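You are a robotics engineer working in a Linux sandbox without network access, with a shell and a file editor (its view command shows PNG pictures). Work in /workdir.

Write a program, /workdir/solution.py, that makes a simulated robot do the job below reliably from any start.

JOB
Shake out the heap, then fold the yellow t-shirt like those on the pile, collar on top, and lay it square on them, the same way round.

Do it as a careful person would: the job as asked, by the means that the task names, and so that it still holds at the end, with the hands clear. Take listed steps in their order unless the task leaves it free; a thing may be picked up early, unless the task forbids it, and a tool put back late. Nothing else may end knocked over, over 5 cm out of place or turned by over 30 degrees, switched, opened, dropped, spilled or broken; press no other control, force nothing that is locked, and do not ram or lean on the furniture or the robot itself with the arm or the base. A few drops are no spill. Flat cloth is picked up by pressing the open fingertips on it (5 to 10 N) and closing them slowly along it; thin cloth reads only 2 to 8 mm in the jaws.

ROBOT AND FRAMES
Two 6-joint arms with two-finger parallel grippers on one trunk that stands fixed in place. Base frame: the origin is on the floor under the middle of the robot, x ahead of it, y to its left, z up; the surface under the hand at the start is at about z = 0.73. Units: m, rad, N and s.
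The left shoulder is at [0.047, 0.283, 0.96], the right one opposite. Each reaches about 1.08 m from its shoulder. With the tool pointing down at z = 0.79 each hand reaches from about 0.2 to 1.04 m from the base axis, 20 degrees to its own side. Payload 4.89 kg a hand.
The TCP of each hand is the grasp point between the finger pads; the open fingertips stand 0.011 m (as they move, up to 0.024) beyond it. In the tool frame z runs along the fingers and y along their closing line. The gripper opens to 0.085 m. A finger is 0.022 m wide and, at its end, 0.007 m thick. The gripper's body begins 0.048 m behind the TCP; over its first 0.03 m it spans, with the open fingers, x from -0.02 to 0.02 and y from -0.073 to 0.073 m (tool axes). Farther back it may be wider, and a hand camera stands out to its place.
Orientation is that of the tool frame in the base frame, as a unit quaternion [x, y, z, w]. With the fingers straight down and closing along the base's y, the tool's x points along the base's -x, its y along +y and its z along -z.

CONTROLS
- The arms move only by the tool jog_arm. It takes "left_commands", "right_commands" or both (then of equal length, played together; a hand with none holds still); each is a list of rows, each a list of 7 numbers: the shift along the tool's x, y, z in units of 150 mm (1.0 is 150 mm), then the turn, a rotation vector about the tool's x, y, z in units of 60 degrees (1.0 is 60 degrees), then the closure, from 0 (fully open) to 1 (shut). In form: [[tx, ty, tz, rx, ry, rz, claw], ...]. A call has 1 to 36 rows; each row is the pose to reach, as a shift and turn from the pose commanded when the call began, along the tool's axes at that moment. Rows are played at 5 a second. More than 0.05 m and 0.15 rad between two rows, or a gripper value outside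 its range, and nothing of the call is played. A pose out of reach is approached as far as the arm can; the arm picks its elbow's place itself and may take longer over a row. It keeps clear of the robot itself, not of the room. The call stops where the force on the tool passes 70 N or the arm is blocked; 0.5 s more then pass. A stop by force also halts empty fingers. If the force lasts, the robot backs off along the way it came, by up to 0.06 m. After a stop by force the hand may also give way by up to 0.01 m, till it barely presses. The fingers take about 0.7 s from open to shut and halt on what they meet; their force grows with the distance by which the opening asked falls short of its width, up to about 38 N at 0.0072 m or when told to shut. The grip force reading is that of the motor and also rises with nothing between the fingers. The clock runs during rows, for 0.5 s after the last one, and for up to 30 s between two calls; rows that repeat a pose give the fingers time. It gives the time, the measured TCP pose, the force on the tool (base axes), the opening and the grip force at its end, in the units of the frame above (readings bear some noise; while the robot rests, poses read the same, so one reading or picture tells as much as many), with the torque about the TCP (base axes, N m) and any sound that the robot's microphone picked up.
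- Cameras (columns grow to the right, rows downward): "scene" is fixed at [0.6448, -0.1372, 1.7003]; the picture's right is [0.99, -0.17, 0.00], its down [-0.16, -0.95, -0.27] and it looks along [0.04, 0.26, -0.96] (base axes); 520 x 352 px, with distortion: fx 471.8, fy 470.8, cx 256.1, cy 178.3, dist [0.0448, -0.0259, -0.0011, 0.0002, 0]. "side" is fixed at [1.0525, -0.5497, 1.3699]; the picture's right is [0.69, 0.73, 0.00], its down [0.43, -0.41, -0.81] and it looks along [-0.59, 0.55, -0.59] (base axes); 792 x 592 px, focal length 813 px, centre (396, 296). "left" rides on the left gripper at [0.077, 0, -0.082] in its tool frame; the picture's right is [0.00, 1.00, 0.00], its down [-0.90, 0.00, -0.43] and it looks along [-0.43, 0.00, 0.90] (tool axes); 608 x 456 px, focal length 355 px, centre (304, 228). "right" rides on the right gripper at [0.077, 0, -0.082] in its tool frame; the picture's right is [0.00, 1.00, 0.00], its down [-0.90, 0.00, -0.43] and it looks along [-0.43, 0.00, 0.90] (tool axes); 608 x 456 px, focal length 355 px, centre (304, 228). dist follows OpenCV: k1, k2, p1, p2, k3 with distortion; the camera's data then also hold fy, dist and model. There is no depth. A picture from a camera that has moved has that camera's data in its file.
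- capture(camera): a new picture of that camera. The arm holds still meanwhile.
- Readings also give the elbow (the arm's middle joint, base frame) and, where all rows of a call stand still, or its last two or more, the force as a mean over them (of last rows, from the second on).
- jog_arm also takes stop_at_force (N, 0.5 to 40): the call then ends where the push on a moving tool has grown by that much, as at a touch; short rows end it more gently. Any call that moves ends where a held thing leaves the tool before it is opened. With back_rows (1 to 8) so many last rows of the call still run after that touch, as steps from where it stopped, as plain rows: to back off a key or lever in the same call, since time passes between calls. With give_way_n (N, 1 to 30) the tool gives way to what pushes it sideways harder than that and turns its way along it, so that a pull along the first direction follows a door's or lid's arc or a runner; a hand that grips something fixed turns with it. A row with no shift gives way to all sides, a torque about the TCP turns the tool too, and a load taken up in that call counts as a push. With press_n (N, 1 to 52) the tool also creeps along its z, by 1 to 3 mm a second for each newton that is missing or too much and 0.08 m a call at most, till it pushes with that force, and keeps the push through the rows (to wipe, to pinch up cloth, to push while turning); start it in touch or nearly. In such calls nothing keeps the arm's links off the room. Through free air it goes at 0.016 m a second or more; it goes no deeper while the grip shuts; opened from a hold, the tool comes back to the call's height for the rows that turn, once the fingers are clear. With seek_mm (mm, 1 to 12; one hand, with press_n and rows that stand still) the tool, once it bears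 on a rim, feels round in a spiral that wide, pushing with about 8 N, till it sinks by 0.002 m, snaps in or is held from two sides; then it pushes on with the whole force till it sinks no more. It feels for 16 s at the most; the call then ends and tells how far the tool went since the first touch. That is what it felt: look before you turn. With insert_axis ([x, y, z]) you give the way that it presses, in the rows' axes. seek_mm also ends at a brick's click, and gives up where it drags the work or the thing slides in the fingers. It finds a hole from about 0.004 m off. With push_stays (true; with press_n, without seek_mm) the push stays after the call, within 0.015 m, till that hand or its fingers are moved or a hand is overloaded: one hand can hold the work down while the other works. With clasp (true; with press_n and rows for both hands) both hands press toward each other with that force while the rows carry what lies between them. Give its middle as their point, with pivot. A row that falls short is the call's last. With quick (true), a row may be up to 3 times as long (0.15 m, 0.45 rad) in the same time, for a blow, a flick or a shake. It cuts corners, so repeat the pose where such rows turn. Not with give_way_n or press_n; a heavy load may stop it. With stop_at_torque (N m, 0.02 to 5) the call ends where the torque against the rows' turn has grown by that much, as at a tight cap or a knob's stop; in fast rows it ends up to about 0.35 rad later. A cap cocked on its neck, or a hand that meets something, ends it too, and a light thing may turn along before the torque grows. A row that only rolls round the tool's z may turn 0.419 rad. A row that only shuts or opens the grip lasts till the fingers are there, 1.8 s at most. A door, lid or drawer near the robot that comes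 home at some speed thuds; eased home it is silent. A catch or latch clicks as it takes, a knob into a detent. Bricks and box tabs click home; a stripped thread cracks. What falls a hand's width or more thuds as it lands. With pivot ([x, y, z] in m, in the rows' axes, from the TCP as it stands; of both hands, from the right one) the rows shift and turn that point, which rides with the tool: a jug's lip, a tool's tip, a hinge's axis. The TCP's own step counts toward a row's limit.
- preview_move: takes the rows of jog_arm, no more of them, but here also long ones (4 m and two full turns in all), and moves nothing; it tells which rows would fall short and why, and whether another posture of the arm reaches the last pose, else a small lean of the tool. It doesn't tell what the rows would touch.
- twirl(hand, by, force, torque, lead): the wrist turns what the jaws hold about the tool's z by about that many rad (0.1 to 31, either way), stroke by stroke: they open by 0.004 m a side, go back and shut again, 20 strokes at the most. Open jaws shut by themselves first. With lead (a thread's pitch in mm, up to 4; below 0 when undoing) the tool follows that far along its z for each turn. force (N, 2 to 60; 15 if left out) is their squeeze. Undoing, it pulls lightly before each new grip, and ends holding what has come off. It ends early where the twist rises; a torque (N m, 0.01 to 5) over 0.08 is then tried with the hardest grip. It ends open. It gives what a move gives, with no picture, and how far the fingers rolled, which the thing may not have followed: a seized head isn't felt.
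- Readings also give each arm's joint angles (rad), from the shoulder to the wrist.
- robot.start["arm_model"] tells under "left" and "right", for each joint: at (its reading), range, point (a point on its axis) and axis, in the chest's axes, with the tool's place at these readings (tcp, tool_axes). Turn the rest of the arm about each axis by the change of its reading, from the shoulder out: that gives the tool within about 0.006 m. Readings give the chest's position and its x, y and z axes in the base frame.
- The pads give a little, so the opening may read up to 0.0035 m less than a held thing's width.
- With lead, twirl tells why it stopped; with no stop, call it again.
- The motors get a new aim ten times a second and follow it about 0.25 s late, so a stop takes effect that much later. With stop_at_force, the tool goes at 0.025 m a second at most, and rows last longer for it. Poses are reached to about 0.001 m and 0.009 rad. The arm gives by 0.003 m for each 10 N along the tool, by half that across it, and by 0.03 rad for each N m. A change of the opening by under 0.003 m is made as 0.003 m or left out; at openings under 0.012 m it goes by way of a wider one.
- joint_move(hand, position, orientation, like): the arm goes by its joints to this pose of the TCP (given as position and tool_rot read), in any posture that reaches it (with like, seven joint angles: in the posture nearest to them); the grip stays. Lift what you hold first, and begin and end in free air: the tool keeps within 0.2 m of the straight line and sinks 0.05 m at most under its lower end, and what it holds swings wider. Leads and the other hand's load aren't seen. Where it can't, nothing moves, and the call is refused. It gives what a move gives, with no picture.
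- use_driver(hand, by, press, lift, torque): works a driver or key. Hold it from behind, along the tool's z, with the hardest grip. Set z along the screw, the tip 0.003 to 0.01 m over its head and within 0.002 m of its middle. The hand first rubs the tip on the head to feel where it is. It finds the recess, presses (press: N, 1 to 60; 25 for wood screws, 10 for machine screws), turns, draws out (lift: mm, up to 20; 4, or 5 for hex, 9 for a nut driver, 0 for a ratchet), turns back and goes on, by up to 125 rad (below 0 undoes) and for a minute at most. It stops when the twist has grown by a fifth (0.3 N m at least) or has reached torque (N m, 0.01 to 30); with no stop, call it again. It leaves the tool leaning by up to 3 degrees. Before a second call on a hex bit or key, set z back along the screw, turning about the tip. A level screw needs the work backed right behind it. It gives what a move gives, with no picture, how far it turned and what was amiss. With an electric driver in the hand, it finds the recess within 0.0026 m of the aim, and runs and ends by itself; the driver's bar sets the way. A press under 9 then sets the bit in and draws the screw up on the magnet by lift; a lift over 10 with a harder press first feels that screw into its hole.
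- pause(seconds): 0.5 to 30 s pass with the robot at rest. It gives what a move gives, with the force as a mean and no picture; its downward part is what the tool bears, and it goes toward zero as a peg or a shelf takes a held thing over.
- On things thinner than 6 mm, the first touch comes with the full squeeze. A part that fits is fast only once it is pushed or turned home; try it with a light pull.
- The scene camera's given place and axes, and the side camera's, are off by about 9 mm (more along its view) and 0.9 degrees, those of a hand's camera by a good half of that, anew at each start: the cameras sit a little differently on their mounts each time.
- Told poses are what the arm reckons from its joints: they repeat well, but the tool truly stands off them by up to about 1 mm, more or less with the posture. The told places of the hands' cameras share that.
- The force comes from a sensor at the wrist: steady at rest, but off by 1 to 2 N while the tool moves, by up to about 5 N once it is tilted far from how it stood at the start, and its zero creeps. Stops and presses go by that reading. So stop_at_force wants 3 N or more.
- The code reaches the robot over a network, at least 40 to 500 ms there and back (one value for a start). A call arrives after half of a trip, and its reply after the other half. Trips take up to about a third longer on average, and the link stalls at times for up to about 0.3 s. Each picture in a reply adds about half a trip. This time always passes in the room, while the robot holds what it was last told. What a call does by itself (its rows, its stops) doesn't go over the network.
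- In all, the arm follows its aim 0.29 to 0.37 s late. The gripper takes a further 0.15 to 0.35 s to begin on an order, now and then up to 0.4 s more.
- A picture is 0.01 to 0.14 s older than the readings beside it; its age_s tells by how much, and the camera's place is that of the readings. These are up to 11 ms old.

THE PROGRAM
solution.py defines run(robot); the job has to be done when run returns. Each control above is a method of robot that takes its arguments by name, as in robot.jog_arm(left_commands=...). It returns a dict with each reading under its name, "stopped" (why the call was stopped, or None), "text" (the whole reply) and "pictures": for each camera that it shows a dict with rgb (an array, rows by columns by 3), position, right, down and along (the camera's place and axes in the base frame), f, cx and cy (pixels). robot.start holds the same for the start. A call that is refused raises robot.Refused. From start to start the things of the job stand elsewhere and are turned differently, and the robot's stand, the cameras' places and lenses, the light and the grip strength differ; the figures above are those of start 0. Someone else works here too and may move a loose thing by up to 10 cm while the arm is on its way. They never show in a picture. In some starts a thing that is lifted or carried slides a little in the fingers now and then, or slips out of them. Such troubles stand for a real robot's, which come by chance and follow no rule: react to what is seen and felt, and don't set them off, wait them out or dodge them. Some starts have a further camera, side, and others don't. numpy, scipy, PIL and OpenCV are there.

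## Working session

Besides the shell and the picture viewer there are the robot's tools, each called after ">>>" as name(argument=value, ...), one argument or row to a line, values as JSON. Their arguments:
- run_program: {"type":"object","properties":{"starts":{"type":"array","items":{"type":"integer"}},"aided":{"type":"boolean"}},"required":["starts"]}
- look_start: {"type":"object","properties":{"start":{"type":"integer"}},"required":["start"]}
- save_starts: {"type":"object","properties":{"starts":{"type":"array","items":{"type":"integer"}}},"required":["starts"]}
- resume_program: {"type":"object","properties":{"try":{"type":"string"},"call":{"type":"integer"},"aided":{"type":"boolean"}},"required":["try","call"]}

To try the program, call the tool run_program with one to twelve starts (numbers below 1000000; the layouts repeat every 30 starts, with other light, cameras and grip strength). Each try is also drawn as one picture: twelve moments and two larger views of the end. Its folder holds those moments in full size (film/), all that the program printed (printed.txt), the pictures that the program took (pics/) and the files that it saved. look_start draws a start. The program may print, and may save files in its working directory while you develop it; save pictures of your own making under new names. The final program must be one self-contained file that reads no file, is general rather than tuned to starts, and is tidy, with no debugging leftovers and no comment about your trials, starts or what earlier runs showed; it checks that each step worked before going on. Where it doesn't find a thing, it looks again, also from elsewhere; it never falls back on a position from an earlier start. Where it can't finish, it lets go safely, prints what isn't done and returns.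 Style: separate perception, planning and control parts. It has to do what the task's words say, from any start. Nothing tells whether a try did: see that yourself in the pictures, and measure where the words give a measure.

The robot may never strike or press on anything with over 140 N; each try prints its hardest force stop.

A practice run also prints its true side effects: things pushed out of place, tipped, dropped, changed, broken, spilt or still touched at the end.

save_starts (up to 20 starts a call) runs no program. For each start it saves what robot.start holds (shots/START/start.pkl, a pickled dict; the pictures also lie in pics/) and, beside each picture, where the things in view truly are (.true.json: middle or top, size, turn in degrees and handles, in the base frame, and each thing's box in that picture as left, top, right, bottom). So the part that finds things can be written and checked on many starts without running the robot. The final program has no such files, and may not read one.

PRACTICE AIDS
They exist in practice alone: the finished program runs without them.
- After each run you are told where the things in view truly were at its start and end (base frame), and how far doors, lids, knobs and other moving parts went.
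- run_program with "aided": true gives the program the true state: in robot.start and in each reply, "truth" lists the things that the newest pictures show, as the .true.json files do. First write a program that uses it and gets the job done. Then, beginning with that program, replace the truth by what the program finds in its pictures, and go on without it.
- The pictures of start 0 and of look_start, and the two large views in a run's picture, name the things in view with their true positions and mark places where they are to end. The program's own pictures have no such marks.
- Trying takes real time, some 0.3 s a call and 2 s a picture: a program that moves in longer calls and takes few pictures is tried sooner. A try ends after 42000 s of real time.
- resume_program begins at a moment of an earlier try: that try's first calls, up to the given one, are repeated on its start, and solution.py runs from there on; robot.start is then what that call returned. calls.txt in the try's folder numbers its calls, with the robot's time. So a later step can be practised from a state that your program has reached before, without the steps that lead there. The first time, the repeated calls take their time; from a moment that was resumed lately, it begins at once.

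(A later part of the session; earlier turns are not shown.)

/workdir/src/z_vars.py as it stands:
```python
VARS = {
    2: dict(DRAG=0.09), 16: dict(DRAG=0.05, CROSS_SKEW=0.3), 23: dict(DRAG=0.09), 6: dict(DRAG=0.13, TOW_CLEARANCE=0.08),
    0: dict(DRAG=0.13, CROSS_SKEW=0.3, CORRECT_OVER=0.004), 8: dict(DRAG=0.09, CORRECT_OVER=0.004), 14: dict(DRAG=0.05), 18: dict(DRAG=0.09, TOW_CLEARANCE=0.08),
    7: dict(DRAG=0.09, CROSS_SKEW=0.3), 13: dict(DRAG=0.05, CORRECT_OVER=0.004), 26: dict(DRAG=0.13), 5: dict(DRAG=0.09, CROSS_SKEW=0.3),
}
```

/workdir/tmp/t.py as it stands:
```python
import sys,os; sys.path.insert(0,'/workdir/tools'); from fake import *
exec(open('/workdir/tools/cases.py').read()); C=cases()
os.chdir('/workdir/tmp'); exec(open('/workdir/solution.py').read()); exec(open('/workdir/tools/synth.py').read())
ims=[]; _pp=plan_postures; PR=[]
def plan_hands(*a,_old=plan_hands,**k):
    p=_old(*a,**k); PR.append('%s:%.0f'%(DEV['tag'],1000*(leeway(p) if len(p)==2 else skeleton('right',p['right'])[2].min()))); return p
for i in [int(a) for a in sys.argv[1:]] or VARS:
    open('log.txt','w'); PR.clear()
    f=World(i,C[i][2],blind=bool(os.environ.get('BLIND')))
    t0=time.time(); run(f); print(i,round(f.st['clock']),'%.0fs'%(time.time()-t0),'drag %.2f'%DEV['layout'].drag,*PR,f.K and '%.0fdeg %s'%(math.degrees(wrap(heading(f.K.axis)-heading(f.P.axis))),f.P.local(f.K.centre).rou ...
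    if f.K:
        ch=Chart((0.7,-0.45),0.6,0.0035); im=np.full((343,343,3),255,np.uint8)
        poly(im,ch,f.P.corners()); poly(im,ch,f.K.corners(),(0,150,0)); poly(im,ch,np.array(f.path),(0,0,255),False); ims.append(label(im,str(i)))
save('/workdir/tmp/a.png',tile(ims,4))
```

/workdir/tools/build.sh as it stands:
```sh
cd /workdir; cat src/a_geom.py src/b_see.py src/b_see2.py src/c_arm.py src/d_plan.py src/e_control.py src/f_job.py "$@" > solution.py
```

```bash
cd /workdir && cat src/a_geom.py src/b_see.py src/b_see2.py
```

```text
"""Shakes out a heaped T-shirt, folds it and lays it on the pile of folded ones."""
import contextlib
import itertools
import math

import cv2
import numpy as np
from scipy import ndimage
from scipy.optimize import least_squares
from scipy.spatial.transform import Rotation

SIDES = ("left", "right")
OUTWARD = {"left": 1.0, "right": -1.0}
TABLE = 0.73
WIDE_OPEN = 0.085


class Trouble(Exception):
    """A step cannot be done."""


class Mishap(Trouble):
    """A move went wrong, and a new look and another try may mend it."""


# ---------------------------------------------------------------- geometry
#
# A hand's pose is a row of eight numbers: the place of the fingertips (x, y, height of their
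# lowest point over the table), yaw, pitch about the closing line, roll, the gap between the
# open fingers, and whether they are shut.

X, Y, H, YAW, PITCH, ROLL, GAP, SHUT = range(8)
FINGERS_DOWN = np.diag([-1.0, 1.0, -1.0])


def vec(*values):
    return np.array(values, float)


def length(v):
    return np.linalg.norm(v, axis=-1)


def unit(v):
    return v / np.maximum(length(v), 1e-9)[..., None]


def heading(v):
    return math.atan2(v[1], v[0])


def direction(angle):
    return vec(math.cos(angle), math.sin(angle))


def left_of(v):
    return vec(-v[1], v[0])


def wrap(angle):
    return (angle + math.pi) % (2 * math.pi) - math.pi


def pose(xy, height, yaw=0.0, pitch=0.0, roll=0.0, gap=WIDE_OPEN, shut=False):
    return vec(xy[0], xy[1], height, yaw, pitch, roll, gap, shut)


def tip_offset(rot, gap):
    """From the TCP to the place that a pose names."""
    ahead = 0.024 - 0.057 * (1 - np.sqrt(1 - ((gap / 2 - 0.006) / 0.057) ** 2))
    offset = rot[..., 2] * np.asarray(ahead)[..., None]
    offset[..., 2] -= TABLE + 0.011 * abs(rot[..., 2, 0]) + (gap / 2 + 0.007) * abs(rot[..., 2, 1])
    return offset


def frames(poses):
    """TCP positions and tool rotations of poses."""
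    angles = poses[..., [YAW, ROLL, PITCH]] * vec(1, 1, -1)
    rot = Rotation.from_euler("ZXY", angles.reshape(-1, 3)).as_matrix() @ FINGERS_DOWN
    rot = rot.reshape(poses.shape[:-1] + (3, 3))
    return poses[..., :3] - tip_offset(rot, poses[..., GAP]), rot


def pose_of(tcp, rot, like):
    """The pose of a measured tool frame, with the grip and the full turns of `like`."""
    yaw, roll, pitch = Rotation.from_matrix(rot @ FINGERS_DOWN).as_euler("ZXY")
    place = tcp + tip_offset(rot, like[GAP])
    return vec(*place, like[YAW] + wrap(yaw - like[YAW]), -pitch, roll, like[GAP], like[SHUT])


def subdivide(ways, step, turn):
    """Fills in poses so that no hand shifts or turns by more than this between two of them."""
    out = {side: [way[0]] for side, way in ways.items()}
    for i in range(1, len(next(iter(ways.values())))):
        legs = {side: way[i] - way[i - 1] for side, way in ways.items()}
        turns = [length(leg[YAW:GAP]) for leg in legs.values()]
        shifts = [length(leg[:YAW]) for leg in legs.values()]
        count = max(1, math.ceil(max(max(shifts) / step, max(turns) / turn) - 1e-6))
        for side, leg in legs.items():
            for k in range(1, count + 1):
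                between = ways[side][i - 1] + leg * k / count
                between[SHUT] = ways[side][i][SHUT]
                out[side].append(between)
    return {side: np.array(way) for side, way in out.items()}


# ---------------------------------------------------------------- perception: pictures

class Chart:
    """A square raster on a level plane; rows run along `axis`, columns to the left of it."""

    def __init__(self, centre, half, cell=0.002, axis=(1.0, 0.0)):
        self.centre, self.cell = np.asarray(centre[:2], float), cell
        self.axes = np.array([axis, left_of(axis)], float)
        self.middle = round(half / cell)
        self.points = self.place(np.moveaxis(np.indices((2 * self.middle + 1,) * 2), 0, -1))

    def place(self, cells):
        return self.centre + (cells - self.middle) * self.cell @ self.axes

    def cell_of(self, xy):
        return (xy - self.centre) @ self.axes.T / self.cell + self.middle


class View:
    """A picture of a hand's camera, with the camera's place corrected by `mount`."""

    def __init__(self, picture, mount=np.zeros(6)):
        self.picture = picture
        self.rgb = cv2.GaussianBlur(picture["rgb"].astype(np.float32), (0, 0), 0.7)
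        self.focal, self.middle = picture["f"], vec(picture["cx"], picture["cy"])
        self.remount(mount)
        red, green, blue = np.moveaxis(self.rgb, -1, 0)
        yellowness = (np.minimum(red, green) - blue) / (red + green + blue + 12)
        self.yellow = (yellowness > 0.16) & (green > 0.66 * red)
        self.red = np.maximum(green, blue) + 4 < 0.62 * red

    def remount(self, mount):
        told = np.array([self.picture[name] for name in ("right", "down", "along")], float)
        self.position = self.picture["position"] + mount[:3] @ told
        self.axes = Rotation.from_rotvec(mount[3:]).as_matrix().T @ told

    def project(self, points):
        seen = (points - self.position) @ self.axes.T
        return self.middle + self.focal * seen[..., :2] / np.maximum(seen[..., 2:], 1e-3)

    def pixels(self, xy, height):
        return self.project(np.concatenate([xy, np.full(xy.shape[:-1] + (1,), TABLE + height)], -1))

    def fingers(self):
        """Where the hand's own fingers may hide the table."""
        (tcp, rot), half = self.picture["tool"], self.picture["opening"] / 2
        further = (WIDE_OPEN / 2 - half) * 0.4
        mask = np.zeros(self.yellow.shape, np.uint8)
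        for side in (-1, 1):
            for box in (((-0.011, 0.011), (half, half + 0.008), (-0.03, 0.011 + further)),
                        ((-0.02, 0.02), (half - 0.007, half + 0.033), (-0.07, further - 0.022))):
                corners = tcp + (np.array(list(itertools.product(*box))) * vec(1, side, 1)) @ rot.T
                cv2.fillConvexPoly(mask, cv2.convexHull(self.project(corners).astype(np.int32)), 1)
        return grow(mask, 10) & ~self.yellow

    def ray(self, pixel):
        return unit((pixel - self.middle) / self.focal @ self.axes[:2] + self.axes[2])

    def flat(self, image, chart, height):
        """The image as it would lie on the chart, at this height over the table."""
        where = np.clip(self.pixels(chart.points, height), -9, 9999).astype(np.float32)
        laid = cv2.remap(image.astype(np.float32), where, None, cv2.INTER_LINEAR)
        return laid > 0.5 if image.dtype == bool else laid


def disc(radius):
    return cv2.getStructuringElement(cv2.MORPH_ELLIPSE, (2 * radius + 1,) * 2)


def grow(mask, radius):
    return cv2.dilate(mask.astype(np.uint8), disc(radius)) > 0


def shrink(mask, radius):
    return cv2.erode(mask.astype(np.uint8), disc(radius)) > 0


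def parts(mask, least=1):
    """The connected parts of a mask, the largest first."""
    labels, _ = ndimage.label(mask)
    sizes = np.bincount(labels.ravel())[1:]
    return (labels == i + 1 for i in np.argsort(-sizes) if sizes[i] >= least)


def largest_parts(mask, count=1):
    return sum(itertools.islice(parts(mask), count), np.zeros(mask.shape, int)) > 0


def outline(mask, chart):
    contours, _ = cv2.findContours(mask.astype(np.uint8), cv2.RETR_EXTERNAL, cv2.CHAIN_APPROX_NONE)
    return chart.place(max(contours, key=len)[:, 0, ::-1].astype(float))


class Blob:
    """A patch of yellow cloth, laid out on a chart."""

    def __init__(self, mask, chart, whole=True):
        self.mask, self.chart, self.whole = mask, chart, whole
        self.points = chart.points[mask]
        self.centre = self.points.mean(0)
        self.area = len(self.points) * chart.cell ** 2
        self.rim = outline(mask, chart)
        _, (first, second), angle = cv2.minAreaRect((self.rim * 1000).astype(np.float32))
        self.axis = direction(math.radians(angle + (90 if second > first else 0)))
        self.length, self.width = max(first, second) / 1000, min(first, second) / 1000
        self.fill = self.area / max(self.length * self.width, 1e-6)


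def yellow_blobs(views, chart, height):
    """The patches of cloth on which all views agree, the largest first."""
    cloth, unseen = np.ones((2,) + chart.points.shape[:2], bool)
    for view in views:
        seen = view.flat(~view.fingers(), chart, height)
        cloth &= view.flat(view.yellow, chart, height) | ~seen
        unseen &= ~seen
    cloth = ndimage.binary_fill_holes(grow(shrink(cloth & ~unseen, 1), 1))
    return [Blob(part, chart, not (grow(part, 2) & unseen).any()) for part in parts(cloth, 0.004 / chart.cell ** 2)]


def blob_near(views, xy, height, half=0.4, cell=0.002):
    """The patch of cloth nearest to xy, or None."""
    blobs = yellow_blobs(views, Chart(xy, half, cell), height)
    return min(blobs, key=lambda blob: length(blob.centre - xy), default=None)


def outline_shift(view, blob, xy):
    """How far the outline round xy now lies from where the blob has it."""
    chart = Chart(xy, 0.09)
    seen = shrink(view.flat(~view.fingers(), chart, 0.005), 3)
    cloth = view.flat(view.yellow, chart, 0.005)
    if not cloth.any():
        return math.inf
    from_edge = ndimage.distance_transform_edt(cloth) + ndimage.distance_transform_edt(~cloth)
    cells = tuple(chart.cell_of(blob.rim[length(blob.rim - xy) < 0.06]).round().astype(int).T)
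    shifts = from_edge[cells][seen[cells]] * chart.cell
    return float(np.percentile(shifts, 70)) if len(shifts) > 10 else 0.0

# ---------------------------------------------------------------- perception: the pile and the table

class Box:
    """A rectangle on the table: middle, direction of its length, length, width and height."""

    def __init__(self, centre, axis, size, height=0.0):
        self.centre, self.axis, self.height = centre, axis, height
        self.length, self.width = size
        self.across = left_of(axis)

    def at(self, along, across=0.0):
        return self.centre + along * self.axis + across * self.across

    def local(self, points):
        return (points - self.centre) @ np.array([self.axis, self.across]).T

    def corners(self, margin=0.0):
        return np.array([self.at(a * (self.length / 2 + margin), b * (self.width / 2 + margin))
                         for a, b in ((1, 1), (1, -1), (-1, -1), (-1, 1))])

    def distance(self, points):
        """How far the points lie outside; below zero inside."""
        return (abs(self.local(points)) - vec(self.length, self.width) / 2).max(-1)

    def placed(self, spot, xy, angle):
        """The box turned to this heading, with its own point `spot` at xy."""
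        axis = direction(angle)
        return Box(xy - spot[0] * axis - spot[1] * left_of(axis), axis, (self.length, self.width), self.height)


def tint(rgb):
    """Red against green and blue, whatever the light's strength."""
    return np.ascontiguousarray(rgb[..., 0] / (rgb.sum(-1) + 10), np.float32)


def track_pattern(views, xy, height):
    """Finds the pattern that the first view shows round xy in each view; gives pixels and scores."""
    small, large = Chart(xy, 0.05, 0.001), Chart(xy, 0.085, 0.001)
    pattern = tint(views[0].flat(views[0].rgb, small, height))
    pixels, scores = [], []
    for view in views:
        match = cv2.matchTemplate(tint(view.flat(view.rgb, large, height)), pattern, cv2.TM_CCOEFF_NORMED)
        peak = match > match.max() - 0.03
        cell = vec(*ndimage.center_of_mass((match - match.max() + 0.03) * peak))
        pixels.append(view.pixels(large.place(cell + small.middle), height))
        scores.append(match.max())
    return np.array(pixels), np.array(scores)


def calibrate(views, xy, height):
    """From views of the pile's top: the camera's error on its mount, the top's height, the misfit."""
    mount, spread = np.zeros(6), vec(0.005, 0.005, 0.005, 0.008, 0.008, 0.008)

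    def misfit(guess):
        for view in views:
            view.remount(guess[:6])
        seen = np.array([view.project(guess[6:]) for view in views])
        return np.concatenate([(seen - pixels)[scores > 0.6].ravel() / 0.4, guess[:6] / spread])

    for _ in range(3):
        pixels, scores = track_pattern(views, xy, height)
        fit = least_squares(misfit, vec(*mount, *xy, TABLE + height), x_scale=0.01)
        worst = 0.4 * abs(misfit(fit.x)[:-6]).max() if (scores > 0.6).sum() >= 4 else math.inf
        mount, xy, height = fit.x[:6], fit.x[6:8], float(np.clip(fit.x[8] - TABLE, 0, 0.2))
    return mount, height, worst


def straight_sides(rim, axis):
    """The rectangle through the middle stretches of an outline's sides, its length along about `axis`."""
    turn = math.radians(cv2.minAreaRect((rim * 1000).astype(np.float32))[2]) - heading(axis)
    box = Box(rim.mean(0), direction(heading(axis) + wrap(4 * turn) / 4), (0, 0))
    for _ in range(3):
        local = box.local(rim)
        low, high = local.min(0), local.max(0)
        local -= (low + high) / 2
        tilts, edges = [], np.zeros((2, 2))
        for normal, (end, sign) in itertools.product((0, 1), enumerate((-1, 1))):
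            middle = abs(local[:, 1 - normal]) < 0.36 * (high - low)[1 - normal]
            side = local[middle & (sign * local[:, normal] > 0)]
            side = side[abs(side[:, normal] - np.median(side[:, normal])) < 0.15 * (high - low).min()]
            edges[normal, end] = sign * np.percentile(sign * side[:, normal], 60 if normal else 80)
            tilts.append(np.polyfit(side[:, 1 - normal], side[:, normal], 1)[0] * (1 if normal else -1))
        turn = math.atan(np.dot(tilts, (0.15, 0.15, 0.35, 0.35)))
        centre = box.at(*((low + high) / 2 + edges.mean(1)))
        box = Box(centre, direction(heading(box.axis) + turn), edges[:, 1] - edges[:, 0])
    return box


def seam_strength(view, centre, axis, height):
    """How much stitching shows on the yellow cloth in a collar-sized field."""
    chart = Chart(centre, 0.05, 0.001, axis)
    shade = np.log(view.flat(view.rgb, chart, height)[..., 1] + 5)
    cloth = shrink(view.flat(view.yellow, chart, height), 6) & (abs(np.arange(101) - 50) < 18)[:, None]
    grooves = cv2.GaussianBlur(shade, (0, 0), 5) - cv2.GaussianBlur(shade, (0, 0), 1.2)
    return float(np.percentile(grooves[cloth], 95)) if cloth.sum() > 300 else 0.0


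def collar_first(box, view):
    """The box turned so that its axis points to the end where the collar shows."""
    ends = [seam_strength(view, box.at(sign * (box.length / 2 - 0.02)), box.axis, box.height) for sign in (1, -1)]
    return Box(box.centre, box.axis * (1 if ends[0] >= ends[1] else -1), (box.length, box.width), box.height)


def pile_top(views, xy, height):
    """The top of the pile, with its axis toward the collar; None if it is not in full view."""
    blob = blob_near(views, xy, height - 0.008, 0.25, 0.001)
    if blob is None or not blob.whole or blob.fill < 0.84:
        return None
    box = straight_sides(blob.rim, blob.axis)
    box.height = height
    return collar_first(box, views[0])


def table_top(views, beside):
    """The outline of the surface that has the colour found round the box `beside`."""
    chart = Chart((0.7, -0.3), 0.9, 0.005)
    gap = beside.distance(chart.points)
    top = np.zeros(gap.shape, bool)
    for view in views:
        rgb, seen = view.flat(view.rgb, chart, 0), view.flat(~view.fingers(), chart, 0)
        hue = rgb / (rgb.sum(-1, keepdims=True) + 1)
        known = seen & (shrink(top, 4) | ((gap > 0.06) & (gap < 0.1))) & ~view.flat(view.yellow, chart, 0)
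        if known.sum() > 50:
            top |= seen & (length(hue - np.median(hue[known], 0)) < 0.017)
    top = grow(largest_parts(shrink(top, 3)), 3)
    return cv2.convexHull(outline(top, chart).astype(np.float32))[:, 0]


# ---------------------------------------------------------------- perception: the shirt

def farthest_ends(blob):
    """The two corners of a heap that lie farthest apart, each with the way into the cloth from it."""
    hull = cv2.convexHull(blob.rim.astype(np.float32))[:, 0].astype(float)
    apart = length(hull[:, None] - hull)
    tips = hull[list(np.unravel_index(apart.argmax(), apart.shape))]
    return [(tip, unit(blob.points[length(blob.points - tip) < 0.04].mean(0) - tip)) for tip in tips]


def find_hem(blob, outward):
    """The ends of the straight edge that faces about this way, its left one first; or None."""
    best = None
    for angle in np.radians(np.arange(-40, 41, 1.0)):
        normal = direction(heading(outward) + angle)
        depth = blob.rim @ normal
        edge = blob.rim[depth > depth.max() - 0.012]
        if best is None or len(edge) > len(best[0]):
            best = (edge, normal)
    edge, normal = best
    slope = np.polyfit(edge @ left_of(normal), edge @ normal, 1)[0]
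    hem = Box(edge.mean(0), direction(heading(normal) - math.atan(slope)), (0, 0))
    rim = hem.local(blob.rim)
    near = rim[rim[:, 0] > -0.035]
    ends = []
    for sign in (1, -1):
        across = np.percentile(sign * near[:, 1], 97) * sign
        ends.append(hem.at(np.percentile(near[abs(near[:, 1] - across) < 0.035, 0], 90), across))
    return np.array(ends) if 0.26 < length(ends[0] - ends[1]) < 0.38 else None


def extent(box, blob, along, sign, band=0.012):
    """How far the cloth reaches to one side of the box's axis, at this place along it."""
    points = box.local(blob.rim)
    across = sign * points[abs(points[:, 0] - along) < band, 1]
    return float(np.median(across[across > across.max() - 0.03])) if len(across) else 0.0


def spread_shirt(blob, hem):
    """The body of a shirt that lies open, as a box whose axis runs from the hem to the collar."""
    foot, width = hem.mean(0), length(hem[0] - hem[1])
    box = Box(foot, left_of(unit(hem[0] - hem[1])), (0, 0))
    top = np.percentile(box.local(blob.rim)[:, 0], 96)
    stations = np.array([0.04, 0.1, 0.16, top - 0.04, top - 0.025])
    middles = [(extent(box, blob, u, 1, 0.004) - extent(box, blob, u, -1, 0.004)) / 2 for u in stations]
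    slope, offset = np.polyfit(stations, middles, 1)
    return Box(box.at(top / 2, offset + slope * top / 2), direction(heading(box.axis) + math.atan(slope)), (top, width))


def lies_open(shirt, blob):
    """Whether the shirt shows its full length and both sleeves."""
    across = shirt.local(blob.rim)[:, 1]
    sleeves = min(across.max(), -across.min()) - shirt.width / 2
    return shirt.length > 1.17 * shirt.width and sleeves > 0.015 and blob.area > 0.96 * shirt.length * shirt.width


def follow(box, before, after, sign):
    """The box moved as that side of the outline, which is to have kept its shape, has moved."""
    old, new = box.local(before.rim), box.local(after.rim)
    local = old[sign * old[:, 1] > 0.03][::4]
    ends = [(rim[:, 0].min() + rim[:, 0].max()) / 2 for rim in (old, new)]
    sides = [sign * (sign * rim[abs(rim[:, 0] - end + 0.1) < 0.02, 1]).max(initial=-1) for rim, end in zip((old, new), ends)]
    box = box.placed((0, 0), box.at(ends[1] - ends[0], sides[1] - sides[0]), heading(box.axis))
    for _ in range(20):
        gaps = length((box.centre + local @ np.array([box.axis, box.across]))[:, None] - after.rim)
        good = gaps.min(1) <= np.percentile(gaps.min(1), 85)
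        a, b = local[good], after.rim[gaps.argmin(1)[good]]
        (c, s), (t, d) = (a - a.mean(0)).T @ (b - b.mean(0))
        box = box.placed(a.mean(0), b.mean(0), math.atan2(s - t, c + d))
    return box


def shoulder(strip, blob, sign, inset):
    """The point of the strip's end, in its frame, that lies this far in from the shoulder's corner."""
    rim = strip.local(blob.rim) * vec(1, sign)
    corner = rim[(rim @ direction(1.0)).argmax()]
    across = rim[abs(rim[:, 0] - corner[0] + 0.022) < 0.004, 1].max() - inset
    return vec(rim[abs(rim[:, 1] - across) < 0.004, 0].max(), sign * across)


def chest_print(view, xy, axis, height):
    """The print nearest to xy as a box with about this axis, and the place of its red dot; or None."""
    chart = Chart(xy, 0.24, 0.001)
    cloth, red = (view.flat(mask, chart, height) for mask in (view.yellow, view.red))
    ink = shrink(grow(ndimage.binary_fill_holes(cloth) & ~cloth, 4), 4)
    prints = [(straight_sides(outline(part, chart), axis), chart.points[part & red].mean(0))
              for part in parts(ink, 1500) if (part & red).sum() > 30]
    return min(prints, key=lambda found: length(found[1] - xy), default=None)


def dot_bearing(view, grip, distance, expected):
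    """The heading from a held point to the print's red dot, this far from it on the cloth; or None."""
    bearings = []
    for dot in parts(view.red, 150):
        ray, offset = view.ray(vec(*ndimage.center_of_mass(dot))[::-1]), grip - view.position
        depth = ray @ offset + math.sqrt(max(0.0, (ray @ offset) ** 2 - offset @ offset + distance ** 2))
        if 0.007 < math.sqrt(dot.sum()) * depth / view.focal < 0.02:
            bearings.append(wrap(heading(depth * ray - offset) - expected))
    nearest = min(bearings, key=abs, default=math.pi)
    return expected + nearest if abs(nearest) < 0.7 else None


def off_square(packet, pile):
    """How far the packet's worst corner lies from where it would be if it lay square on the pile."""
    square = packet.placed((0, 0), pile.centre, heading(pile.axis))
    return abs(pile.local(packet.corners()) - pile.local(square.corners())).max()
```

```bash
cd /workdir && cat src/c_arm.py src/e_control.py src/z_dev.py
```

```text
# ---------------------------------------------------------------- planning: the arms' postures

SHOULDERS = {"left": vec(0.06, 0.42, 0.96), "right": vec(0.06, -0.42, 0.96)}
UPPER_ARM, FOREARM = 0.425, 0.392
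LINK_RADII = vec(0.06, 0.045, 0.042, 0.042, 0.043, 0.02, 0.016, 0.022)
ARM_GAP = 0.04


def skeleton(side, poses):
    """The links as line pieces (start, end), and how far the poses stay inside the arm's limits."""
    tcp, rot = frames(poses)
    x, y, z = rot[..., 0], rot[..., 1], rot[..., 2]
    up = vec(0, 0, 1)
    shoulder = SHOULDERS[side]
    hand_joint = tcp - 0.242 * z
    offset = hand_joint - shoulder
    radius = np.maximum(length(offset[..., :2]), 0.135)
    swing = np.arctan2(offset[..., 1], offset[..., 0]) + OUTWARD[side] * np.arcsin(0.134 / radius)
    ahead = np.stack([np.cos(swing), np.sin(swing), 0 * swing], -1)
    left = np.cross(up, ahead)
    inner = -OUTWARD[side] * left
    axis = np.cross(z, left)
    clear_of_singularity = length(axis)
    axis = unit(axis)
    wrist_outer = hand_joint - 0.1 * axis
    wrist = wrist_outer - 0.127 * inner
    out, rise = ((wrist - shoulder) * ahead).sum(-1), wrist[..., 2] - shoulder[2]
    span = np.maximum(np.hypot(out, rise), 1e-6)
    bend = np.clip((UPPER_ARM ** 2 + span ** 2 - FOREARM ** 2) / (2 * UPPER_ARM * span), -1, 1)
    lift = (np.arctan2(rise, out) + np.arccos(bend))[..., None]
    elbow = shoulder + UPPER_ARM * (np.cos(lift) * ahead + np.sin(lift) * up)
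    links = [(elbow + 0.16 * inner, elbow), (elbow, wrist), (wrist - 0.02 * inner, wrist_outer),
             (wrist_outer - 0.02 * axis, hand_joint), (hand_joint - 0.025 * z, tcp - 0.085 * z),
             (tcp - 0.075 * z - 0.055 * y, tcp - 0.075 * z + 0.055 * y),
             (tcp - 0.05 * z, tcp + 0.012 * z),
             (tcp - 0.1 * z + 0.04 * x, tcp - 0.095 * z + 0.08 * x)]
    starts, ends = (np.stack([link[i] for link in links], -2) for i in (0, 1))
    last_joint = np.arctan2((np.cross(-axis, x) * z).sum(-1), (-axis * x).sum(-1))
    last_joint += 2 * math.pi * np.round((swing - poses[..., YAW] - last_joint) / (2 * math.pi))
    over_table = np.minimum(starts[..., 2], ends[..., 2]) - LINK_RADII - TABLE
    limits = [0.805 - span, span - 0.22, radius - 0.2, 0.2 * (2.95 - abs(last_joint)),
              0.2 * (clear_of_singularity - 0.35), np.delete(over_table, 6, -1).min(-1) - 0.004]
    return starts, ends, np.min(limits, 0)


def arm_gap(left, right):
    """The least distance between the two arms' links, less the gap that they are to keep."""
    a, b = left[0][..., :, None, :], right[0][..., None, :, :]
    da, db, r = left[1][..., :, None, :] - a, right[1][..., None, :, :] - b, a - b
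    aa, bb, ab = (da * da).sum(-1), (db * db).sum(-1), (da * db).sum(-1)
    ar, br = (da * r).sum(-1), (db * r).sum(-1)
    s = np.clip((ab * br - ar * bb) / np.maximum(aa * bb - ab * ab, 1e-12), 0, 1)
    t = np.clip((ab * s + br) / bb, 0, 1)
    s = np.clip((ab * t - ar) / aa, 0, 1)
    gaps = length(r + s[..., None] * da - t[..., None] * db) - LINK_RADII[:, None] - LINK_RADII
    return gaps.min((-1, -2)) - ARM_GAP


def leeway(ways):
    """By how much (m) both arms keep inside their limits and clear of each other along these ways."""
    fine = subdivide(ways, 0.05, 0.2)
    left, right = (skeleton(side, fine[side][1:]) for side in SIDES)
    return min(left[2].min(), right[2].min(), arm_gap(left, right).min())


def parked(side, y=0.0):
    """A waiting pose out of the way of work that goes on round this y."""
    out = OUTWARD[side]
    return pose((0.5, out * max(0.3, out * y + 0.5)), 0.28, -out * 0.6, 0.1, gap=0.05)


def drawn_in(side, way):
    """The way, drawn toward the shoulder between its ends where it would overstretch the arm."""
    inward = np.zeros(way.shape)
    inward[1:-1, :H] = unit(SHOULDERS[side][:2] - way[1:-1, :H])
    options = way + np.arange(0, 0.11, 0.01)[:, None, None] * inward
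    return options[np.minimum(skeleton(side, options)[2], 0.005).argmax(0), np.arange(len(way))]


def plan_travel(now, goals):
    """Ways for both empty hands to their goals: together or, where they would meet, in turn."""
    goals = {**now, **goals}
    rest = {side: parked(side, (now[side][Y] + goals[side][Y]) / 2) for side in SIDES}
    middles = [[]] + [[{**now, side: goals[side]}] for side in SIDES]
    for side, other in (SIDES, SIDES[::-1]):
        middles.append([{side: rest[side], other: goals[other]}])
        middles.append([{**now, side: rest[side]}, {side: rest[side], other: goals[other]}])
    middles.append([rest])
    options = []
    for middle in middles:
        ways = {side: np.array([stop[side] for stop in [now, *middle, goals]]) for side in SIDES}
        ways = {side: drawn_in(side, way) for side, way in subdivide(ways, 0.085, 0.25).items()}
        options.append((leeway(ways), ways))
        at_ends = min(leeway({s: w[[i, i]] for s, w in ways.items()}) for i in (0, -1))
        if options[-1][0] >= min(0.0, at_ends - 0.003):
            break
    margin, ways = max(options, key=lambda option: option[0])
    if margin < -0.025:
        raise Trouble("the arms have no clear way")
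    return {side: way[1:] for side, way in ways.items()}


PITCHES = np.arange(-1.2, 1.21, 0.15)


def posture_options(side, way, either_way):
    """The way at every pitch, with the hand facing as given or either way round; and each pose's price."""
    for half_turns in range(-2, 3, 1 if either_way else 2):
        sign = -1.0 if half_turns % 2 else 1.0
        poses = np.repeat(way[:, None], len(PITCHES), 1)
        poses[..., YAW] += half_turns * math.pi
        poses[..., ROLL] *= sign
        poses[..., PITCH] = PITCHES
        links = skeleton(side, poses)
        if abs(poses[..., YAW]).max() < 4.5 and links[2].max(1).min() > -0.04:
            yield poses, links, (PITCHES - sign * way[:, PITCH, None]) ** 2 + shortfall_price(links[2])


def shortfall_price(margin):
    return 12 * np.maximum(0.02 - margin, 0) + 300 * np.maximum(-margin, 0)


def cheapest_chain(prices, steps, weights):
    """The cheapest sequence of states, given each one's price and the weighted price of changing."""
    total, links = prices[0], []
    for price, weight in zip(prices[1:], weights):
        arriving = total[:, None] + weight * steps
        links.append(arriving.argmin(0))
        total = arriving.min(0) + price
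    chain = [int(total.argmin())]
    for link in reversed(links):
        chain.append(int(link[chain[-1]]))
    return total.min(), np.array(chain[::-1])


def plan_postures(ways, now, either_way):
    """Chooses how each hand faces and pitches along its way; gives the price and the ways."""
    ways = subdivide(ways, 0.08, 0.3)
    count = np.arange(len(next(iter(ways.values()))))
    weights = 0.3 / (0.001 + np.max([length(np.diff(way[:, :YAW], axis=0)) for way in ways.values()], 0))
    change = (PITCHES[:, None] - PITCHES) ** 2
    best = (math.inf, None)
    for options in itertools.product(*(list(posture_options(s, w, either_way)) for s, w in ways.items())):
        if len(options) == 1:
            price, chain = cheapest_chain(options[0][2], change, weights)
            chains = [chain]
        else:
            (_, first, first_price), (_, second, second_price) = options
            gaps = arm_gap([part[:, :, None] for part in first], [part[:, None] for part in second])
            prices = first_price[:, :, None] + second_price[:, None] + shortfall_price(gaps)
            steps = change[:, None, :, None] + change[None, :, None, :]
            price, chain = cheapest_chain(prices.reshape(len(count), -1), steps.reshape(prices[0].size, -1), weights)
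            chains = divmod(chain, len(PITCHES))
        chosen = {side: option[0][count, chain] for side, option, chain in zip(ways, options, chains)}
        price += sum(0.1 * abs(way[0, YAW] - now[side][YAW]) for side, way in chosen.items())
        if price < best[0]:
            best = (price, chosen)
    return best


def plan_hands(ways, now, sides=SIDES, either_way=True):
    """Shares one or two ways out among the hands; gives a way for each hand used."""
    ways = [np.array(way) for way in ways]
    for way in ways:
        way[:, YAW] = np.unwrap(way[:, YAW])
    orders = itertools.permutations(sides, len(ways))
    _, plan = min((plan_postures(dict(zip(order, ways)), now, either_way) for order in orders), key=lambda p: p[0])
    if plan is None or (len(plan) == 2 and leeway(plan) < -0.03):
        raise Trouble("the cloth is out of the arms' reach")
    return plan


def camera_pose(xy, distance, yaw, pitch, up=0.26, aside=0.0):
    """The pose in which a hand's camera has xy this far off, and so far up and right in its picture."""
    aimed = pose((0, 0), 0, yaw, pitch)
    tcp, rot = frames(aimed)
    sight = rot @ unit(vec(-0.43, 0, 0.9) + up * vec(0.9, 0, 0.43) + vec(0, aside, 0))
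    aimed[:YAW] = vec(*xy, TABLE) - distance * sight - tcp - rot @ vec(0.077, 0, -0.082)
    return aimed


def plan_look(xy, distance, yaws=(0.0,), pitch=-0.15, up=0.18, aside=0.0):
    """The right hand's pose to look at xy, leaning no more than its reach demands."""
    options = np.array([camera_pose(xy, distance, yaw, pitch + lean, up, aside)
                        for lean in sorted(np.arange(-0.8, 0.9, 0.05), key=abs) for yaw in yaws])
    return options[np.minimum(skeleton("right", options)[2], 0.01).argmax()]

# ---------------------------------------------------------------- control: the hands

class Hands:
    """Plays ways of poses on the robot and keeps track of where the hands are."""

    def __init__(self, robot):
        self.robot, self.reading = robot, robot.start
        self.now = {side: self.measured(side, pose((0, 0), 0)) for side in SIDES}

    def holds(self, side):
        return 0.0008 < self.reading[side + "_opening"] < 0.016

    def measured(self, side, like):
        rot = Rotation.from_quat(self.reading[side + "_tool_rot"]).as_matrix()
        return pose_of(vec(*self.reading[side + "_position"]), rot, like)

    def commands(self, side, way):
        (start, *tcps), (turned, *rots) = frames(np.array([self.now[side], *way]))
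        return [[*map(float, turned.T @ (tcp - start) / 0.15),
                 *map(float, Rotation.from_matrix(turned.T @ rot).as_rotvec() / (math.pi / 3)),
                 float(np.clip(1 - (1 - row[SHUT]) * row[GAP] / WIDE_OPEN, 0, 1))]
                for tcp, rot, row in zip(tcps, rots, way)]

    def jog(self, rows, options):
        """One call of jog_arm; tells whether it ran to its end."""
        commands = {side + "_commands": self.commands(side, way) for side, way in rows.items()}
        self.reading = self.robot.jog_arm(**commands, **options)
        cut_short = bool(self.reading["stopped"]) or "hand out of reach" in self.reading["text"]
        for side, way in rows.items():
            actual = self.measured(side, way[-1])
            free = not way[-1, SHUT] and way[-1, H] > 0.09
            astray = free and length(actual[:YAW] - way[-1, :YAW]) > 0.002
            self.now[side] = actual if cut_short or astray or "press_n" in options else way[-1].copy()
            if cut_short:
                self.now[side][SHUT] = self.reading[side + "_opening"] < 0.016
        return not cut_short

    def play(self, ways, step=0.044, **options):
        """Moves the hands along their ways; tells whether they got to the end."""
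        rows = subdivide({side: np.array([self.now[side], *way]) for side, way in ways.items()}, step, 0.13)
        return all(self.jog({side: way[first:first + 36] for side, way in rows.items()}, options)
                   for first in range(1, len(next(iter(rows.values()))), 36))

    def travel(self, goals):
        """Takes the empty hands through free air to these poses."""
        for _ in range(3):
            if self.play(plan_travel(self.now, goals)):
                return
        raise Trouble("an arm does not get where it should")

    def carry(self, ways, step=0.035, **options):
        if not self.play(ways, step, **options):
            raise Mishap(f"the move was cut short ({self.reading['stopped'] or 'out of reach'})")

    def check_grip(self, sides):
        if not all(self.holds(side) for side in sides):
            raise Mishap("a hand has no cloth")

    def let_go(self):
        """Sets down what the hands hold, opens them and lifts them clear."""
        ways = {}
        for side, now in self.now.items():
            if now[SHUT] or now[H] < HOVER:
                low = raised(now, min(0.0, 0.1 - now[H]) if self.holds(side) else 0.0)
                opened = low * (1 - np.eye(8)[SHUT])
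                ways[side] = [low, opened, raised(opened, max(0.02, 0.15 - low[H]))]
        if ways:
            self.play(ways)

    def picture(self):
        picture = self.robot.capture(camera="right")["pictures"]["right"]
        tool = frames(self.measured("right", self.now["right"]))
        return {**picture, "tool": tool, "opening": self.reading["right_opening"]}


# ---------------------------------------------------------------- control: looking

OVERVIEWS = ((0.48, -0.6), (0.5, -0.08), (0.62, -0.45), (0.55, 0.12), (0.4, -0.88), (0.38, -0.3))
PILE_VIEWS = ((0.45, -1.3, -0.05, 0.25, 0.0), (0.3, -0.3, 0.5, 0.35, 0.3),
              (0.3, 0.3, -0.4, 0.2, -0.3), (0.47, 1.57, -0.05, 0.35, 0.25))


class Eye:
    """Takes the right hand's camera where it sees things."""

    def __init__(self, hands):
        self.hands, self.mount, self.overviews = hands, np.zeros(6), []

    def view(self):
        return View(self.hands.picture(), self.mount)

    def view_from(self, goal, y):
        self.hands.travel({"right": goal, "left": parked("left", y)})
        return self.view()

    def above(self, xy, size, yaws=(0.0, 1.57)):
        return self.view_from(plan_look(xy, size / 0.76, yaws), xy[1])

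    def search(self, wanted, name, first=0):
        """Looks over the table from one place after another; gives the middle of the cloth that is wanted."""
        for place in OVERVIEWS[first:] + OVERVIEWS[:first]:
            self.overviews.append(self.view_from(pose(place, 0.5, 0, -0.05), max(0.1, place[1])))
            for blob in yellow_blobs(self.overviews[-1:], Chart((0.7, -0.3), 0.85, 0.004), 0.03):
                if wanted(blob):
                    return blob.centre
        raise Trouble(f"the {name} is not to be seen")

    def pile(self, first=0):
        """Finds and measures the pile, and by it the camera's error."""
        for attempt in range(first, first + 3):
            xy = self.search(lambda blob: blob.fill > 0.84 and 0.025 < blob.area < 0.055 and blob.centre[1] < -0.25,
                             "pile", 2 * attempt % len(OVERVIEWS))
            views = [self.view_from(plan_look(xy, distance, (yaw,), *aim), 0.1) for distance, yaw, *aim in PILE_VIEWS]
            views.append(self.overviews[-1])
            mount, height, misfit = calibrate(views, xy, 0.04)
            pile = pile_top(views, xy, height) if misfit < 2 else None
            if pile:
                self.mount = mount
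                return pile, chest_print(views[0], pile.centre, pile.axis, height)
        raise Trouble("the pile cannot be measured")

    def find_shirt(self, pile):
        return self.search(lambda blob: blob.area > 0.015 and pile.distance(blob.centre) > 0.08, "shirt", 1)

    def shirt(self, xy, size, pile, height=0.004, yaws=(0.0, 1.57)):
        """A view of the whole shirt, which is expected round xy, and its blob."""
        for _ in range(4):
            view = self.above(xy, size, yaws)
            blobs = [b for b in yellow_blobs([view], Chart(xy, 0.44), height) if pile.distance(b.centre) > 0.08]
            if blobs and blobs[0].whole:
                return view, blobs[0]
            xy, size = blobs[0].centre if blobs else self.find_shirt(pile), min(0.56, size + 0.08)
        raise Trouble("the shirt is not to be seen whole")


import json, time
IDS = {5654: 0, 6040: 1, 5521: 2, 6331: 3, 6543: 4, 5426: 5, 6374: 6, 6185: 7, 5497: 8, 6056: 9, 6564: 10, 6791: 11, 6858: 12, 5162: 13, 6817: 14, 5617: 15, 6449: 16, 6005: 17, 5604: 18, 5408: 19, 5510: 20, 5704: 21, 5434: 22, 6013: 23, 6452: 24, 5969: 25, 5997: 26, 6542: 27, 4992: 28, 6894: 29}
DEV = dict(calls=0, t=time.time(), tag="survey", pics=0)
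def start_id(robot):
    x = robot.start["left_position"][0] * 1e4
    return IDS[min(IDS, key=lambda k: abs(k - x))]
def show(v):
    if isinstance(v, Box): return "%s %.4f %.4f %.4f %.4f" % (np.round(v.centre, 4).tolist(), heading(v.axis), v.length, v.width, v.height)
    return np.round(v, 4).tolist() if isinstance(v, (np.ndarray, float)) else v
def log(*a):
    with open("log.txt", "a") as f:
        print(*map(show, a), file=f)
def hook(owner, name, before=None, after=None):
    old = globals()[name] if owner is None else getattr(owner, name)
    def new(*a, **k):
        if isinstance(before, str): DEV["tag"] = before
        elif before: before(*a, **k)
        r = old(*a, **k)
        if after: after(r, *a, **k)
        return r
    if owner is None: globals()[name] = new
    else: setattr(owner, name, new)
def log_move(_, h, part, options):
    DEV["calls"] += 1
    r = h.reading
    notes = sorted({l for l in r["text"].split("\n") if not l.startswith(("left_", "right_", "clock", "chest", "left joints", "right joints"))})
    log("#%d t=%.1f %s %d rows %.0fs" % (DEV["calls"], r["clock"], DEV["tag"], len(next(iter(part.values()))), time.time() - DEV["t"]),
        *["%s%s f%s o%.4f" % (s[0], np.round(h.measured(s, w[-1])[:6], 3).tolist(), np.round(r[s + "_contact_force"], 0).tolist(), r[s + "_opening"]) for s, w in part.items()], *notes)
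    DEV["t"] = time.time()
def log_picture(r, rd):
    DEV["calls"] += 1
    DEV["pics"] += 1
    t = [x for x in r.get("truth") or [] if x["name"].startswith("yellow")]
    log("#%d PIC %d %s" % (DEV["calls"], DEV["pics"], DEV["tag"]), json.dumps({k: t[0][k] for k in ("lies_open", "top_z") if k in t[0]}) if t else "")
    with open("pics.jsonl", "a") as f:
        print(json.dumps(dict(call=DEV["calls"], cam="right", tag=DEV["tag"], truth=r.get("truth"), tcp=list(rd["right_position"]), rot=list(rd["right_tool_rot"]), opening=rd["right_opening"])), file=f)
def dev_picture(self):
    reply = self.robot.capture(camera="right")
    log_picture(reply, self.reading)
    return {**reply["pictures"]["right"], "tool": frames(self.measured("right", self.now["right"])), "opening": self.reading["right_opening"]}
Hands.picture = dev_picture
hook(Hands, "jog", after=log_move)
hook(Eye, "pile", after=lambda r, e, *a: log("pile", r[0], e.mount))
hook(Layout, "__init__", after=lambda r, l, t, p: (DEV.update(layout=l), log("table", t[:, 0].min(), t[:, 1].max(), l.line, l.foot, l.angle, l.pull, l.drag)))
hook(Job, "shake", "heap")
hook(None, "shake_ways", "S1")
hook(None, "spread_ways", "S2")
hook(None, "side_fold_ways", lambda s, b, sign, *a: DEV.update(tag="F1" if sign < 0 else "F2"), lambda r, s, b, sign, *a: log("shirt", s, b.area, len(r), [round(extent(s, b, u, sign), 3) for u in (-0.18, -0.1, 0, 0.1, 0.15)]))
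hook(None, "cross_fold_ways", "X", lambda r, s, b, *a: log("strip", s, b.fill))
hook(None, "outline_shift", after=lambda r, *a: log("shift", r))
hook(None, "dot_bearing", after=lambda r, v, g, d, e: log("bearing", r and r - e))
hook(Tow, "__init__", after=lambda r, t, k, p, s: log("tow", s, t.steering.round(2), off_square(t.outcome, p), wrap(heading(t.outcome.axis) - heading(p.axis))))
hook(Job, "confirm_pile", "P")
hook(Job, "measure_packet", "K", lambda r, j, *a: log("packet", r[0], r[1], j.blob.fill))
hook(Job, "tow", "T")
hook(Job, "find_packet", "L", lambda r, j, *a: log("laid", r, j.pile.local(r.centre), wrap(heading(r.axis) - heading(j.pile.axis)), off_square(r, j.pile)))
def last_looks(_, job):
    DEV["tag"] = "E"
    job.eye.view_from(plan_look(job.pile.centre, 0.4, (0.0,), 0.45), -0.5)
    job.eye.view_from(plan_look(job.pile.centre, 0.35, (-1.57,), 0.5), -0.5)
hook(Job, "stack", after=last_looks)
def choose(robot):
    var = VARS.get(start_id(robot), {})
    log("variant", var)
    globals().update(var)
hook(None, "run", choose)
```

```bash
cd /workdir && sh tools/build.sh src/z_dev.py src/z_vars.py; time python3 tmp/t.py 2>&1 | tail -40
```

```text
The shirt lies folded on the pile.
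2 140 3s drag 0.06 S1:5 S2:-0 F1:9 F2:20 X:12 T:26 T:55 T:60 T:74 -0deg [ 0.004 -0.005]
The shirt lies folded on the pile.
16 144 2s drag 0.05 S1:18 S2:13 F1:2 F2:12 X:20 T:20 T:53 T:62 T:67 -1deg [ 0.001 -0.004]
The shirt lies folded on the pile.
23 138 3s drag 0.05 S1:45 S2:5 F1:36 F2:36 X:7 T:24 T:44 T:42 T:38 -1deg [ 0.001 -0.001]
The shirt lies folded on the pile.
6 141 3s drag 0.13 S1:45 S2:2 F1:18 F2:36 X:2 T:15 T:75 T:76 T:76 0deg [-0. -0.]
The shirt lies folded on the pile.
0 140 3s drag 0.13 S1:45 S2:4 F1:19 F2:36 X:4 T:15 T:63 T:73 T:78 0deg [-0.    -0.001]
The shirt lies folded on the pile.
8 138 3s drag 0.09 S1:40 S2:13 F1:36 F2:36 X:2 T:24 T:25 T:23 T:18 -0deg [-0.    -0.001]
The shirt lies folded on the pile.
14 135 3s drag 0.05 S1:19 S2:5 F1:36 F2:36 X:6 T:42 T:41 T:32 T:30 0deg [-0.002 -0.   ]
The shirt lies folded on the pile.
18 140 2s drag 0.08 S1:44 S2:-0 F1:7 F2:10 X:30 T:25 T:72 T:76 T:76 -1deg [ 0.001 -0.002]
The shirt lies folded on the pile.
7 140 3s drag 0.04 S1:40 S2:4 F1:36 F2:36 X:29 T:8 T:8 T:21 T:22 -1deg [ 0.002 -0.003]
The shirt lies folded on the pile.
13 135 3s drag 0.05 S1:21 S2:5 F1:36 F2:36 X:7 T:59 T:82 T:82 T:88 0deg [-0.001 -0.   ]
The shirt lies folded on the pile.
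26 138 3s drag 0.13 S1:45 S2:6 F1:10 F2:15 X:4 T:34 T:78 T:77 T:78 -0deg [-0.    -0.001]
The shirt lies folded on the pile.
5 145 3s drag 0.06 S1:9 S2:0 F1:4 F2:23 X:12 T:19 T:48 T:56 T:72 -1deg [ 0.002 -0.004]
real	0m34.761s
user	0m33.180s
sys	0m2.172s
```

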